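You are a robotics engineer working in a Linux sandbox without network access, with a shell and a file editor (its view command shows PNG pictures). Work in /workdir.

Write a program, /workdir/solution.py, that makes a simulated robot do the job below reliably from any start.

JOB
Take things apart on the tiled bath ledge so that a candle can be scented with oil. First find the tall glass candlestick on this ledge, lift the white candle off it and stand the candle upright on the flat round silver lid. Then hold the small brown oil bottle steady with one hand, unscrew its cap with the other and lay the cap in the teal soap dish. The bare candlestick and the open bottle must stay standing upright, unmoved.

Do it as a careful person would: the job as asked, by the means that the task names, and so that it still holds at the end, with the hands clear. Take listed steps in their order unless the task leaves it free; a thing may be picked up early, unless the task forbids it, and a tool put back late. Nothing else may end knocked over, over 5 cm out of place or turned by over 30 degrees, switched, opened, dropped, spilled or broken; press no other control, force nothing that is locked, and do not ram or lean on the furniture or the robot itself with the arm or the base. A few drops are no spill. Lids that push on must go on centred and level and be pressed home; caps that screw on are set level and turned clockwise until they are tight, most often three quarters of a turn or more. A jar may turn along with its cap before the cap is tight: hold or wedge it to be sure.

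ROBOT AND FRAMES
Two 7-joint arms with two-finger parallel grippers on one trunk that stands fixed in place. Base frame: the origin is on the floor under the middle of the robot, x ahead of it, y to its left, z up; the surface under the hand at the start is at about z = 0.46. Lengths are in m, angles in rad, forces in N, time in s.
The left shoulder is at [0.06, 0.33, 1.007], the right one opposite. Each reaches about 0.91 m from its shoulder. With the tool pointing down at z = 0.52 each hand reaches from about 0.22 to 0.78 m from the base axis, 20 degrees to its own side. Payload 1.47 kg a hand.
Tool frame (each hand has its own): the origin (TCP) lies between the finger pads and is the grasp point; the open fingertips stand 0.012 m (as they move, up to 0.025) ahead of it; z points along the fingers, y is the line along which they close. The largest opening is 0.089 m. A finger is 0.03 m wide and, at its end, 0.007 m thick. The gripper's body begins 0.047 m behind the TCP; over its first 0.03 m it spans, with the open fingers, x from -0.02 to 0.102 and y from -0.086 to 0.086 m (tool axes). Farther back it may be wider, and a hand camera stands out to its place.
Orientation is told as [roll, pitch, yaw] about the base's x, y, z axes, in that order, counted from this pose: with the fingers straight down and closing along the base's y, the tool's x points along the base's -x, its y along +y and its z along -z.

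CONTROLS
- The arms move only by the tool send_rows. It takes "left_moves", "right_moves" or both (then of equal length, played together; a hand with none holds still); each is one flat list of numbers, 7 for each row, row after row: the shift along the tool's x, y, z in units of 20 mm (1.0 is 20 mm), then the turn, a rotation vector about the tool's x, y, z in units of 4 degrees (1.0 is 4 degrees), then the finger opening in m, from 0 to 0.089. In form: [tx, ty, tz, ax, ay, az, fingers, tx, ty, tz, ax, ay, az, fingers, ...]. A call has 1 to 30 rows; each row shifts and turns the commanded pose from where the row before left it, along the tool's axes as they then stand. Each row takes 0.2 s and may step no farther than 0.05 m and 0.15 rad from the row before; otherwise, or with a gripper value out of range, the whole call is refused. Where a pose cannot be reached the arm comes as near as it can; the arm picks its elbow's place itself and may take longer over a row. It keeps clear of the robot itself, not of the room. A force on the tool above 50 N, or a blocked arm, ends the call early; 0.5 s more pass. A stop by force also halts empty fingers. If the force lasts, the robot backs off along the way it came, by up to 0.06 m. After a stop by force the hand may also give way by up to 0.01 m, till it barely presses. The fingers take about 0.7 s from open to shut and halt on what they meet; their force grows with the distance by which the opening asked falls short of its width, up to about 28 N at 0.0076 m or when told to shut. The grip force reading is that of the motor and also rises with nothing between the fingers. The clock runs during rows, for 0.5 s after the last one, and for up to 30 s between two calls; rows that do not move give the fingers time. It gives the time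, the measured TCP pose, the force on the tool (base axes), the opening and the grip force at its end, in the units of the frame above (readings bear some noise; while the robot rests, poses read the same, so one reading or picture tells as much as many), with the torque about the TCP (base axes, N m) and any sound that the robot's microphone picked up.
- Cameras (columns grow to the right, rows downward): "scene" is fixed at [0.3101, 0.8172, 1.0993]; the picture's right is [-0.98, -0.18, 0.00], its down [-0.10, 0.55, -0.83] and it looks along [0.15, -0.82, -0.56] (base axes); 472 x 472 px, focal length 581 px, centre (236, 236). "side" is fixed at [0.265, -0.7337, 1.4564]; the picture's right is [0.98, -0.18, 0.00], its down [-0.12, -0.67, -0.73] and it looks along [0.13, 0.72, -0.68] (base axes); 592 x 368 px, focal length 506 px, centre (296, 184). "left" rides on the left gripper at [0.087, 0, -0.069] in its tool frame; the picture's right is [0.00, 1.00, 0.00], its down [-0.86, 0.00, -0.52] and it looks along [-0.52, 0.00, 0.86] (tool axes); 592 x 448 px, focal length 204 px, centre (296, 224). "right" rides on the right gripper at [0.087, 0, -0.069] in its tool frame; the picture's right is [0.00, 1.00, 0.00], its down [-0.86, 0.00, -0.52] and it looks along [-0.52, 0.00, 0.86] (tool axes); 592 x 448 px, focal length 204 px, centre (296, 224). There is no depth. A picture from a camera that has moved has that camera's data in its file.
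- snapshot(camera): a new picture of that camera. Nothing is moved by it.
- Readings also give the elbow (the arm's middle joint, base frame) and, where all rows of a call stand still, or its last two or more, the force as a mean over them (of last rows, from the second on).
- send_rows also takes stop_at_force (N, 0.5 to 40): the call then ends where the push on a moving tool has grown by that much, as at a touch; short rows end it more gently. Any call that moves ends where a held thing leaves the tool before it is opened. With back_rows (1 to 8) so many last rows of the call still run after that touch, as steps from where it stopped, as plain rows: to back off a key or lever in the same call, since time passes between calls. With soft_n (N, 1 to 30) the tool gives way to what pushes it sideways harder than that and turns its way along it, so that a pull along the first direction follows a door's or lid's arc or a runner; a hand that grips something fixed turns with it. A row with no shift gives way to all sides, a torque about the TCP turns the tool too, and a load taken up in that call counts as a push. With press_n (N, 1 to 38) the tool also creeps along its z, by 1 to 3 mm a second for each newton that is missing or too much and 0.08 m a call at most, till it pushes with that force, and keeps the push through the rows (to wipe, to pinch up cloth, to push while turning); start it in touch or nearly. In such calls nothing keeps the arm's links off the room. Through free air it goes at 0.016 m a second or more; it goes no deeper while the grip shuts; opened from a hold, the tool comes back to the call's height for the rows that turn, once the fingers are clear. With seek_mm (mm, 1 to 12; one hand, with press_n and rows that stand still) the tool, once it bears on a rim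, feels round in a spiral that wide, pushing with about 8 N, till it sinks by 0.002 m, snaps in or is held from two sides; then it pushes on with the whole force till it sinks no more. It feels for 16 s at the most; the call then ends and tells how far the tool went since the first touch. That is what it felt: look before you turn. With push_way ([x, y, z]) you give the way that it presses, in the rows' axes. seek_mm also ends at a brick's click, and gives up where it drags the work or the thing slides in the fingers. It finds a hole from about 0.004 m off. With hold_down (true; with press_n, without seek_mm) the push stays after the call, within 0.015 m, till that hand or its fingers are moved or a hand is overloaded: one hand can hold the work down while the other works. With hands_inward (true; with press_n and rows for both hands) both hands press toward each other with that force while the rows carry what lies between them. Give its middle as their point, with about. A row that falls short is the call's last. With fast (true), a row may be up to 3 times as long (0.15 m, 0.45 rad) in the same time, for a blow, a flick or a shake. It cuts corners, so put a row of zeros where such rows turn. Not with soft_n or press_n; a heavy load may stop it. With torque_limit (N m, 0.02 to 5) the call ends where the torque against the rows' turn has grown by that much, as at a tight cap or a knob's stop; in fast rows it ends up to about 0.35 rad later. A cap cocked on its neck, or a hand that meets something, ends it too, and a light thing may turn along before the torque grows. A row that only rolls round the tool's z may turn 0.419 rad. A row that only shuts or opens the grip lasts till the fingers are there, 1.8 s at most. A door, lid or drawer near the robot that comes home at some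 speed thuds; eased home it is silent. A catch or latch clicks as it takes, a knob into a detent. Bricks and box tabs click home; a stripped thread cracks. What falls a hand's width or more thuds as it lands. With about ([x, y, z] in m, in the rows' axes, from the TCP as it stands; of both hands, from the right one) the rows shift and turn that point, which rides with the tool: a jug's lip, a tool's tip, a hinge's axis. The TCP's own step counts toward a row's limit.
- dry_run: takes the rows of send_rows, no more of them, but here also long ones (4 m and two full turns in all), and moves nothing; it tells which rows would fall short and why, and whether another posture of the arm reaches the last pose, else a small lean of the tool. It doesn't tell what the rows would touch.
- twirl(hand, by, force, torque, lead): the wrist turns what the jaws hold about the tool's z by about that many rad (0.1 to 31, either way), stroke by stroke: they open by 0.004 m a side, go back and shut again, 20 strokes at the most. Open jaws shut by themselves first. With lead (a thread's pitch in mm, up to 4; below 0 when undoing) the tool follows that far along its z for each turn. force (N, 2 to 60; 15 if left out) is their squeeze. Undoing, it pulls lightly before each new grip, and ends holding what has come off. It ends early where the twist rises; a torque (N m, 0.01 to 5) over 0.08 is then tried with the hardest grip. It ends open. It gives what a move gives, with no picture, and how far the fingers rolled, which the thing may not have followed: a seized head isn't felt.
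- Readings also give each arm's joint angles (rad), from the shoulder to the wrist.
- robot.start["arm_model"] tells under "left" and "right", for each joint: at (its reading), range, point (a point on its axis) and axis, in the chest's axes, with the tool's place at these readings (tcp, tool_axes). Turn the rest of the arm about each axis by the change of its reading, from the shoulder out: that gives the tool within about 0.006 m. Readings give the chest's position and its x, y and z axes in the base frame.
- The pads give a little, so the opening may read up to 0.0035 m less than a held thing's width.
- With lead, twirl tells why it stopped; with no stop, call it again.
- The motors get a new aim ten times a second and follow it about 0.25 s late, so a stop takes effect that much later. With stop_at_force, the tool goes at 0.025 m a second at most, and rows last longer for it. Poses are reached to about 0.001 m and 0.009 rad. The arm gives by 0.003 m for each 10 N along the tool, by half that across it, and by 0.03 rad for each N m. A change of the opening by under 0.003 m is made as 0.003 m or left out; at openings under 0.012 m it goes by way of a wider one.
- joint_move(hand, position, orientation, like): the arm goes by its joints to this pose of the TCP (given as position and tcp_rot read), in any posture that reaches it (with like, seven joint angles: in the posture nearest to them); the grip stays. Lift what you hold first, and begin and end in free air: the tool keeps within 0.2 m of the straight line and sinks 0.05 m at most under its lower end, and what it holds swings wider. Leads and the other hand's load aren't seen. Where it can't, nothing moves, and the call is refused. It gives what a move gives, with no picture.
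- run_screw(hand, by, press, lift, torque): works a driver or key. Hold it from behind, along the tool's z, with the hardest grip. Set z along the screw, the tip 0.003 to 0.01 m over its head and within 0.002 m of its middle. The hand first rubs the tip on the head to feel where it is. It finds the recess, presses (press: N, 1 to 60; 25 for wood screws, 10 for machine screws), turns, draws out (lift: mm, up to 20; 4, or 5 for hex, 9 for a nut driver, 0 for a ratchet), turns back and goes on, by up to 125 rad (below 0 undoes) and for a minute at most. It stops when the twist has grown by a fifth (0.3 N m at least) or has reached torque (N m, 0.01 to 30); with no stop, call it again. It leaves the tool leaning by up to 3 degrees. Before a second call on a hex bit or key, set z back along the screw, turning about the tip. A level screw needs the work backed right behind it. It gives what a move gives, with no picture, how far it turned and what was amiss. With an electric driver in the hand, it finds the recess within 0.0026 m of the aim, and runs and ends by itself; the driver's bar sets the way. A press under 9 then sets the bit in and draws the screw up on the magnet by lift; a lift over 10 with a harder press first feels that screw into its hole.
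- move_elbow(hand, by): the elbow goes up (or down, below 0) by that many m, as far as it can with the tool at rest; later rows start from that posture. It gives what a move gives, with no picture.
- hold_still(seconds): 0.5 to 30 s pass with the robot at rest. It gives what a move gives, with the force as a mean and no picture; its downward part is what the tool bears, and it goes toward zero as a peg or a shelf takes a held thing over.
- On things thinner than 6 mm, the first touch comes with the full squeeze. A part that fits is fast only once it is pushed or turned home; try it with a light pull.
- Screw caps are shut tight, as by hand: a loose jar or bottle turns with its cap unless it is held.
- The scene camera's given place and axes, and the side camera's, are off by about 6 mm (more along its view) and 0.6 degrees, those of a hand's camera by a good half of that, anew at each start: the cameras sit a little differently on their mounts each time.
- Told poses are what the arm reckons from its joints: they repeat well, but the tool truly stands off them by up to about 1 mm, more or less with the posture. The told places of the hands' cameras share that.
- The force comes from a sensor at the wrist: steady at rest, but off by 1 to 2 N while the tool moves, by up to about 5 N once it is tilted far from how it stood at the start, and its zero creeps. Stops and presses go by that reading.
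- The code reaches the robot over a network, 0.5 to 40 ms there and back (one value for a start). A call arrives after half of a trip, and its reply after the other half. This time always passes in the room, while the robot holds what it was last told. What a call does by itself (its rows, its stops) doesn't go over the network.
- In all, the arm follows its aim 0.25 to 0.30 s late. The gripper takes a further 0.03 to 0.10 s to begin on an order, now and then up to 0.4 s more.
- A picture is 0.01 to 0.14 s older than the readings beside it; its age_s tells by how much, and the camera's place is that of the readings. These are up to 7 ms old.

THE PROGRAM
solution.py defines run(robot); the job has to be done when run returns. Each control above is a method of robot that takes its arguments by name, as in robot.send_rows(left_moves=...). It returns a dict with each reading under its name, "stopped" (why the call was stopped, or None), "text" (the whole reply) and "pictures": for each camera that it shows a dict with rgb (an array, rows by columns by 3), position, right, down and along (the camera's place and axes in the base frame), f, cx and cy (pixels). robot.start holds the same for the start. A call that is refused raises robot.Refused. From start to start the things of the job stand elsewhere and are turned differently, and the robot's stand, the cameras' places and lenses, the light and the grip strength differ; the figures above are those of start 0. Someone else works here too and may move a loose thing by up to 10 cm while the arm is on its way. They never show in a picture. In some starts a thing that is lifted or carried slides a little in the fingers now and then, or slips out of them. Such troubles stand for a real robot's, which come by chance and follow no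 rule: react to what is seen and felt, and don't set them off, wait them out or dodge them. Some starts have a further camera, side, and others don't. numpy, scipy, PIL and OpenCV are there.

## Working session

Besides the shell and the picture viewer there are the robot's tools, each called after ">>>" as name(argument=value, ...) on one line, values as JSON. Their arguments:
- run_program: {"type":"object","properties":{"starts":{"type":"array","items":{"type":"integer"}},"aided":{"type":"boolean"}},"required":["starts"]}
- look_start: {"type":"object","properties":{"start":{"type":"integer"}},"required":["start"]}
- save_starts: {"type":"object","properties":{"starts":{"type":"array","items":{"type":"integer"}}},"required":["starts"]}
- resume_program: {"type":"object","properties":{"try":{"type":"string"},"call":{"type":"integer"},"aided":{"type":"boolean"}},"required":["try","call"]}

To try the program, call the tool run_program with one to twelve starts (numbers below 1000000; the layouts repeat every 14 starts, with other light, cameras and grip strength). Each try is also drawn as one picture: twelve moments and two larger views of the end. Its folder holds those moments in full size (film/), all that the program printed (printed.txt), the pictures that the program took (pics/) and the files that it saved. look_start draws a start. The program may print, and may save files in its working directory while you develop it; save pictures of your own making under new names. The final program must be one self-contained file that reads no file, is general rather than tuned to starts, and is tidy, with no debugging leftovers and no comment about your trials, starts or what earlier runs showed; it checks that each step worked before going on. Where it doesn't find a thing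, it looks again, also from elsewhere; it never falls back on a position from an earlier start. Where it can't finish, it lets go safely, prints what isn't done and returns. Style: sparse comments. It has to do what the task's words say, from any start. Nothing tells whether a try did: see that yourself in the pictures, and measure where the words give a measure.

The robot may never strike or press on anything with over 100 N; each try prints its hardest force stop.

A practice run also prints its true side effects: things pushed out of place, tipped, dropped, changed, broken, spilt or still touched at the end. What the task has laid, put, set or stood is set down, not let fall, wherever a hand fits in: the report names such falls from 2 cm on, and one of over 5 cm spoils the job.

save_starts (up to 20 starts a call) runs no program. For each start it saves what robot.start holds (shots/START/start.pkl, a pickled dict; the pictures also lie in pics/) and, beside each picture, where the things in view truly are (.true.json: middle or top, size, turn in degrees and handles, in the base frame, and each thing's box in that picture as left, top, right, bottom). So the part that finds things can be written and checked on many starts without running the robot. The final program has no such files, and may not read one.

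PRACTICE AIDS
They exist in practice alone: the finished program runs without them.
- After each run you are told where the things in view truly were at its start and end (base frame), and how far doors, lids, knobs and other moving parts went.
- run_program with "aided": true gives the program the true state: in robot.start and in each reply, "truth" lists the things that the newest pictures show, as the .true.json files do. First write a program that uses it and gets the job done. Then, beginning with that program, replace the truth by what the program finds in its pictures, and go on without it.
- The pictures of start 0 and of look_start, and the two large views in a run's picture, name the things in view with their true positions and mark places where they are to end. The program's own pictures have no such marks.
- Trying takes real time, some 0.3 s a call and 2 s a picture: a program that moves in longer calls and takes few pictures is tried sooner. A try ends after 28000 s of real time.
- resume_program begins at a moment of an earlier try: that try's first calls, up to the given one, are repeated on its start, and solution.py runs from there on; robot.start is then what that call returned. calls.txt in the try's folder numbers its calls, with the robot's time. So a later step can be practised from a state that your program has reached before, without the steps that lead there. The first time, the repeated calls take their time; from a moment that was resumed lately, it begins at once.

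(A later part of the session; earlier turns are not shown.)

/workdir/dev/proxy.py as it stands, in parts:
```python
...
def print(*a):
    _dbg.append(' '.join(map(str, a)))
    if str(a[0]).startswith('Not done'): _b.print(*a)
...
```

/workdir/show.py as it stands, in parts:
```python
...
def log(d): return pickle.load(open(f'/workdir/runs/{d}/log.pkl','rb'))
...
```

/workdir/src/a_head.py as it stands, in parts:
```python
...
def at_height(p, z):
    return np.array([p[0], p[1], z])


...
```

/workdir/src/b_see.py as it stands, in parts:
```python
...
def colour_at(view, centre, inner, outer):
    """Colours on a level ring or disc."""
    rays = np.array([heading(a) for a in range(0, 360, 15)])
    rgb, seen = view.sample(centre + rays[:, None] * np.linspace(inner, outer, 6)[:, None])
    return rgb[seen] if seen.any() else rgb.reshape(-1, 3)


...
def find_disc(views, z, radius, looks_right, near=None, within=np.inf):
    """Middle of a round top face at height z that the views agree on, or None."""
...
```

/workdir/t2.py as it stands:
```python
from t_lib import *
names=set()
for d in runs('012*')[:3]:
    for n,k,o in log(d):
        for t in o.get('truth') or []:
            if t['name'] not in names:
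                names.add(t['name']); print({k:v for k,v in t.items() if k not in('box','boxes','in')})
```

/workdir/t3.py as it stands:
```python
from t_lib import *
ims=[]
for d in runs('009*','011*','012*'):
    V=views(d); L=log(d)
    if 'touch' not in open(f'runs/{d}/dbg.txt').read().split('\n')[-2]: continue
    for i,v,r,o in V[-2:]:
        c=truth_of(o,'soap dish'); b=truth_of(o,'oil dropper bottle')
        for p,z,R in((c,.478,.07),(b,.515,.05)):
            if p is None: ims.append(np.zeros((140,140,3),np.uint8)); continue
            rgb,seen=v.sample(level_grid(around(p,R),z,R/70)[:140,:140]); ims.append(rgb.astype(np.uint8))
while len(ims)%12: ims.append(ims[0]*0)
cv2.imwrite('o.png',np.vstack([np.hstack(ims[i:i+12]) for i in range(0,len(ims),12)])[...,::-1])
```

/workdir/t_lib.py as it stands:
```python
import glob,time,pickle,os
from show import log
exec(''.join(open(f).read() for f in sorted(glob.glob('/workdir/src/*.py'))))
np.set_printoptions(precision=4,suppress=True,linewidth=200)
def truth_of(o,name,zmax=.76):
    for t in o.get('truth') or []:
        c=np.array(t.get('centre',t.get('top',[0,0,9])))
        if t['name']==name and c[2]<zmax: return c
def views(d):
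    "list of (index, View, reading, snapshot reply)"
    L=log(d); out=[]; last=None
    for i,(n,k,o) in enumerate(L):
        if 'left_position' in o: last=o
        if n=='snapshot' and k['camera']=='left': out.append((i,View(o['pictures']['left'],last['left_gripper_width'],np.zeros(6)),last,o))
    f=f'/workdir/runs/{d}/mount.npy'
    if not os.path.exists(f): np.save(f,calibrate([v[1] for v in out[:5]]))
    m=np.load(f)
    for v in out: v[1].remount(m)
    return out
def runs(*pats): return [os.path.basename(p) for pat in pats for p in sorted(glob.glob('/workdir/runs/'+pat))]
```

View /workdir/o.png

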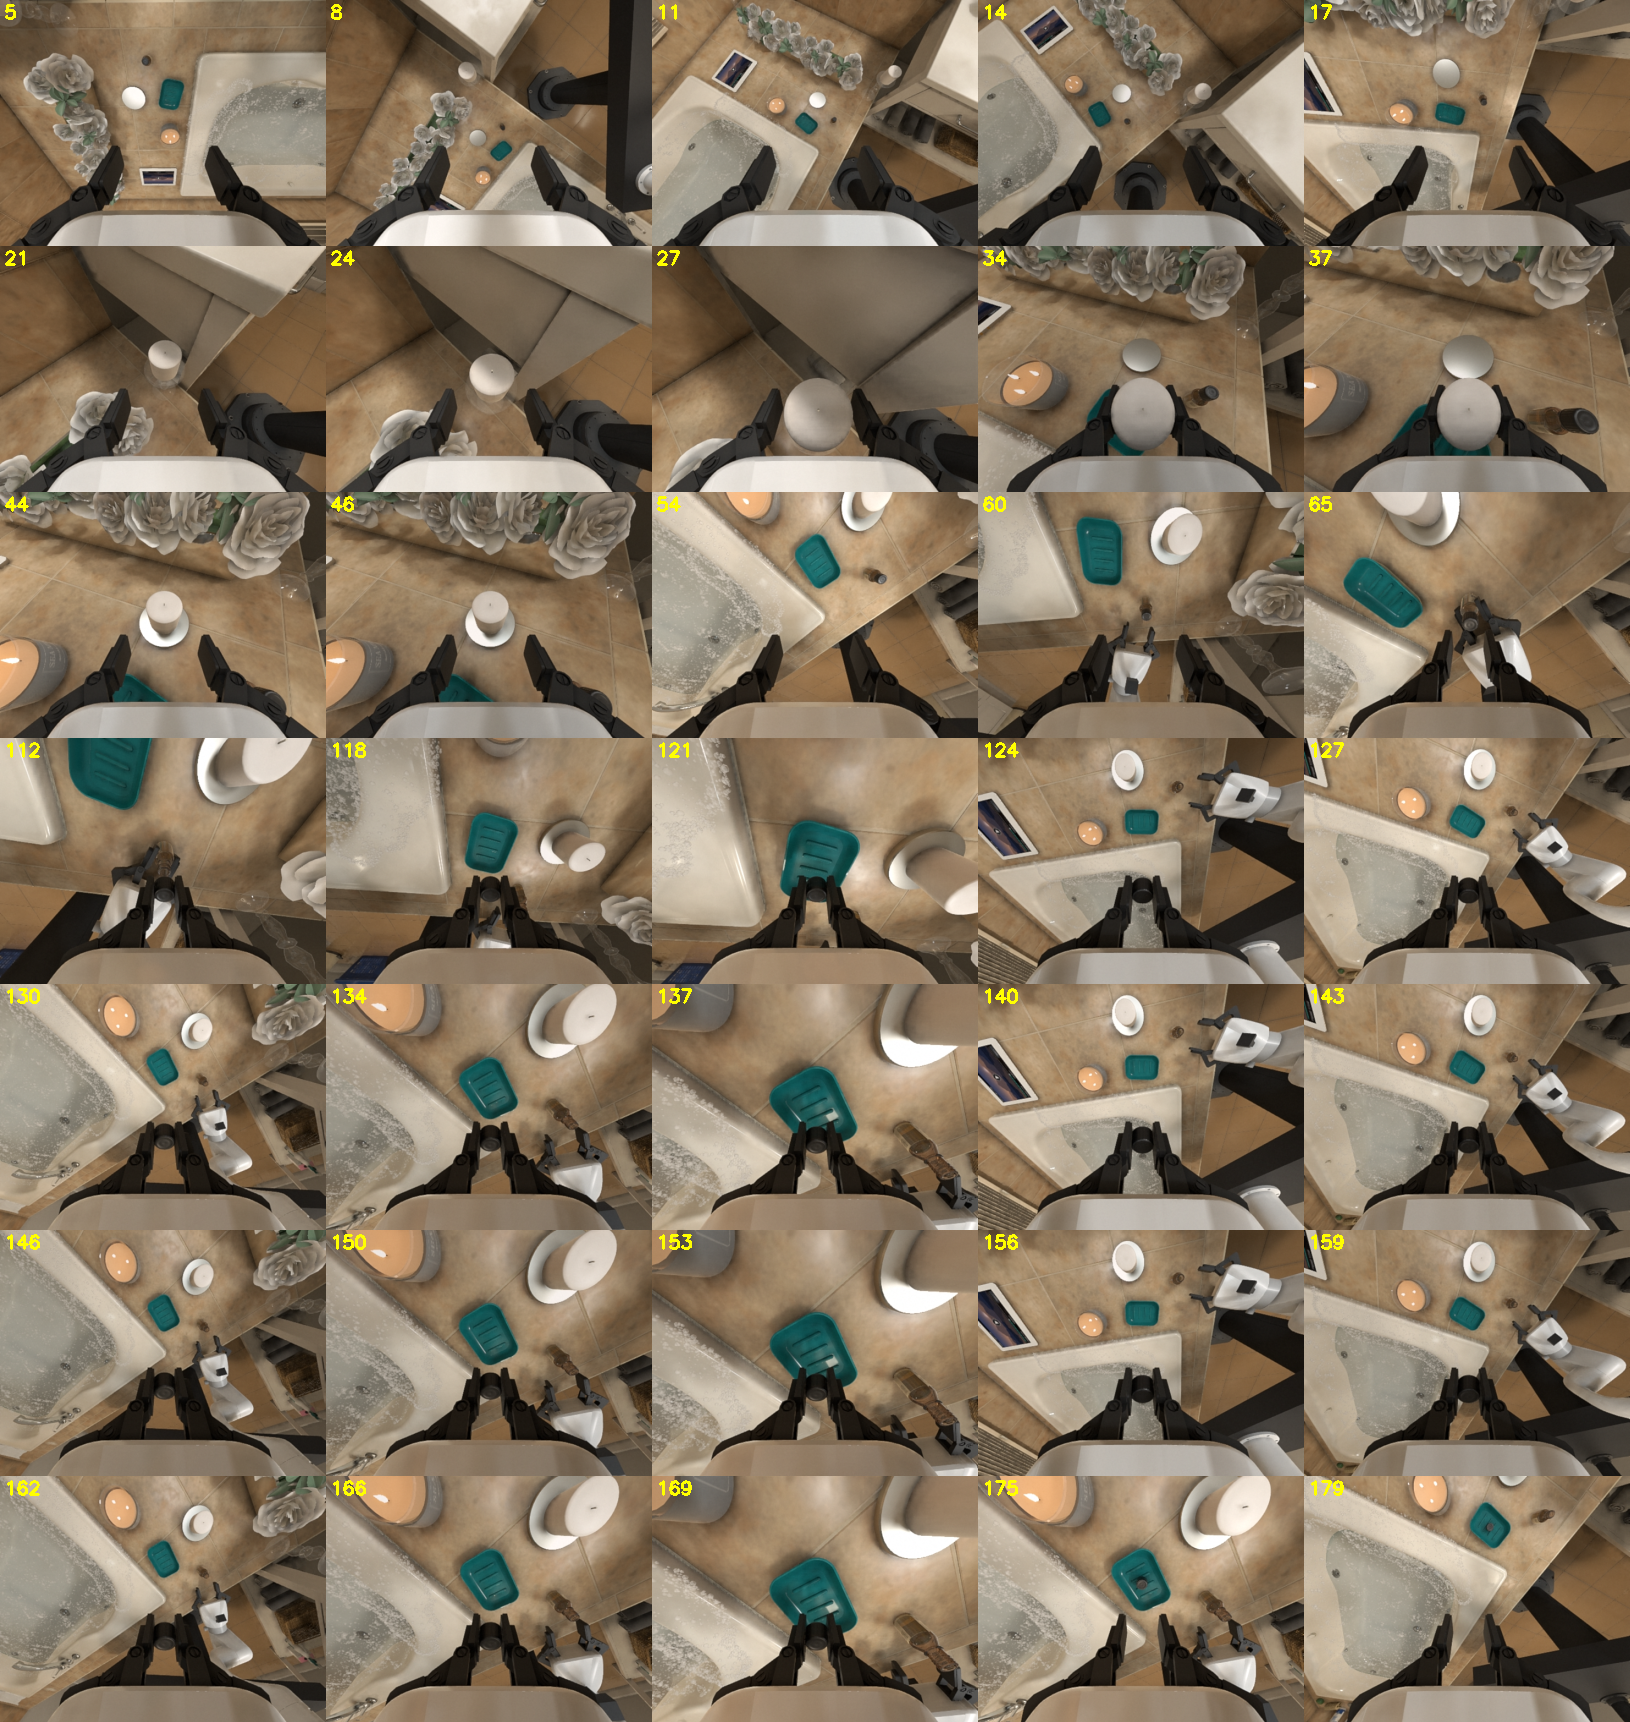

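```bash
cd /workdir && rm o.png; sed -i "s/runs('009\*','011\*','012\*')/runs('011*','012*')/" t3.py && python3 t3.py && cat >> t2.py <<'E'
for d in runs('012*','011*'):
    V=views(d); vs=[v[1] for v in V[:5]]
    t=[truth_of(v[3],'jar candle') for v in V[:5]]; t=[x for x in t if x is not None][0]
    def looks(view,c):
        m=np.median(colour_at(view,c,.01,.036),0); return m[0]>130 and m[2]<.8*m[0]
    for z,r in((.539,.045),(.535,.043)):
        f=find_disc(vs,z,r,looks); print(d if z>.536 else '',None if f is None else (f-t)[:2],end=' ')
    print(np.median(colour_at(vs[0],at_height(t,.535),.01,.036),0), t)
E
python3 t2.py | grep start
```

```text
Traceback (most recent call last):
  File "/workdir/t2.py", line 10, in <module>
    t=[truth_of(v[3],'jar candle') for v in V[:5]]; t=[x for x in t if x is not None][0]
                                                      ~~~~~~~~~~~~~~~~~~~~~~~~~~~~~~~^^^
IndexError: list index out of range
```

```bash
cd /workdir && cat > t2.py <<'E'
from t_lib import *
for d in runs('012*','011*'):
    V=views(d); vs=[v[1] for v in V[:5]]
    t=[truth_of(o,'jar candle') for n,k,o in log(d)]; t=[x for x in t if x is not None]; t=t[0] if t else np.zeros(3)
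    def looks(view,c):
        m=np.median(colour_at(view,c,.01,.036),0); return m[0]>130 and m[2]<.8*m[0]
    for z,r in((.539,.045),(.535,.043)):
        f=find_disc(vs,z,r,looks); print(d if z>.536 else '',None if f is None else (f-t)[:2],end=' ')
    print(np.median(colour_at(vs[0],at_height(t,.535),.01,.036),0), t)
E
python3 t2.py | grep start; ls o.png
```

```text
012_start100 [-0.0055 -0.02  ]  [-0.0055 -0.015 ] [220.5151 166.8848 116.25  ] [0.705 0.388 0.499]
012_start101 [-0.02   -0.0224]  [-0.0177 -0.0195] [238.9429 198.9434 146.9795] [0.946 0.443 0.499]
012_start102 [0.805  0.4686]  [0.8089 0.47  ] [78. 68. 52.] [0. 0. 0.]
012_start103 [0.8247 0.2754]  [0.8267 0.2756] [94. 76. 61.] [0. 0. 0.]
012_start104 [-0.0179 -0.0075]  [-0.015  -0.0081] [252.2383 210.1504 158.0469] [0.897 0.257 0.499]
012_start105 [-0.0208 -0.018 ]  [-0.0167 -0.0178] [223.8164 176.4414 131.4102] [0.892 0.409 0.499]
012_start106 None  [-0.0104 -0.0175] [223.0605 174.1758 129.5596] [0.756 0.444 0.499]
012_start107 [-0.0078 -0.0172]  [-0.0078 -0.0155] [212.0195 164.6064 120.3125] [0.728 0.403 0.499]
012_start108 [0.7677 0.5296]  [0.7707 0.5278] [95. 78. 56.] [0. 0. 0.]
012_start109 [0.9153 0.4143]  [0.9191 0.4166] [94. 77. 59.] [0. 0. 0.]
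012_start110 [-0.0173 -0.0125]  [-0.0141 -0.0115] [217.4277 170.4229 124.3389] [0.883 0.315 0.499]
012_start111 [-0.0189 -0.0182]  [-0.0149 -0.0168] [238.7656 188.2383 138.3184] [0.875 0.464 0.499]
011_start17 [0.9257 0.4205]  [0.9292 0.423 ] [93. 75. 54.] [0. 0. 0.]
011_start19 [-0.0167 -0.0112]  [-0.0147 -0.0076] [210.6729 164.5645 122.9395] [0.842 0.287 0.499]
011_start20 [-0.0174 -0.0095]  [-0.0149 -0.0104] [239.1406 195.4678 148.1797] [0.897 0.257 0.499]
011_start23 [-0.0084 -0.0192]  [-0.0071 -0.0171] [226.1865 173.7847 124.6206] [0.728 0.403 0.499]
011_start25 [-0.0206 -0.0185]  [-0.0174 -0.0157] [219.6929 172.4355 126.7173] [0.938 0.438 0.499]
011_start26 [-0.0202 -0.0126]  [-0.0168 -0.0119] [176.9268 141.0234 105.748 ] [0.883 0.315 0.499]
o.png
```

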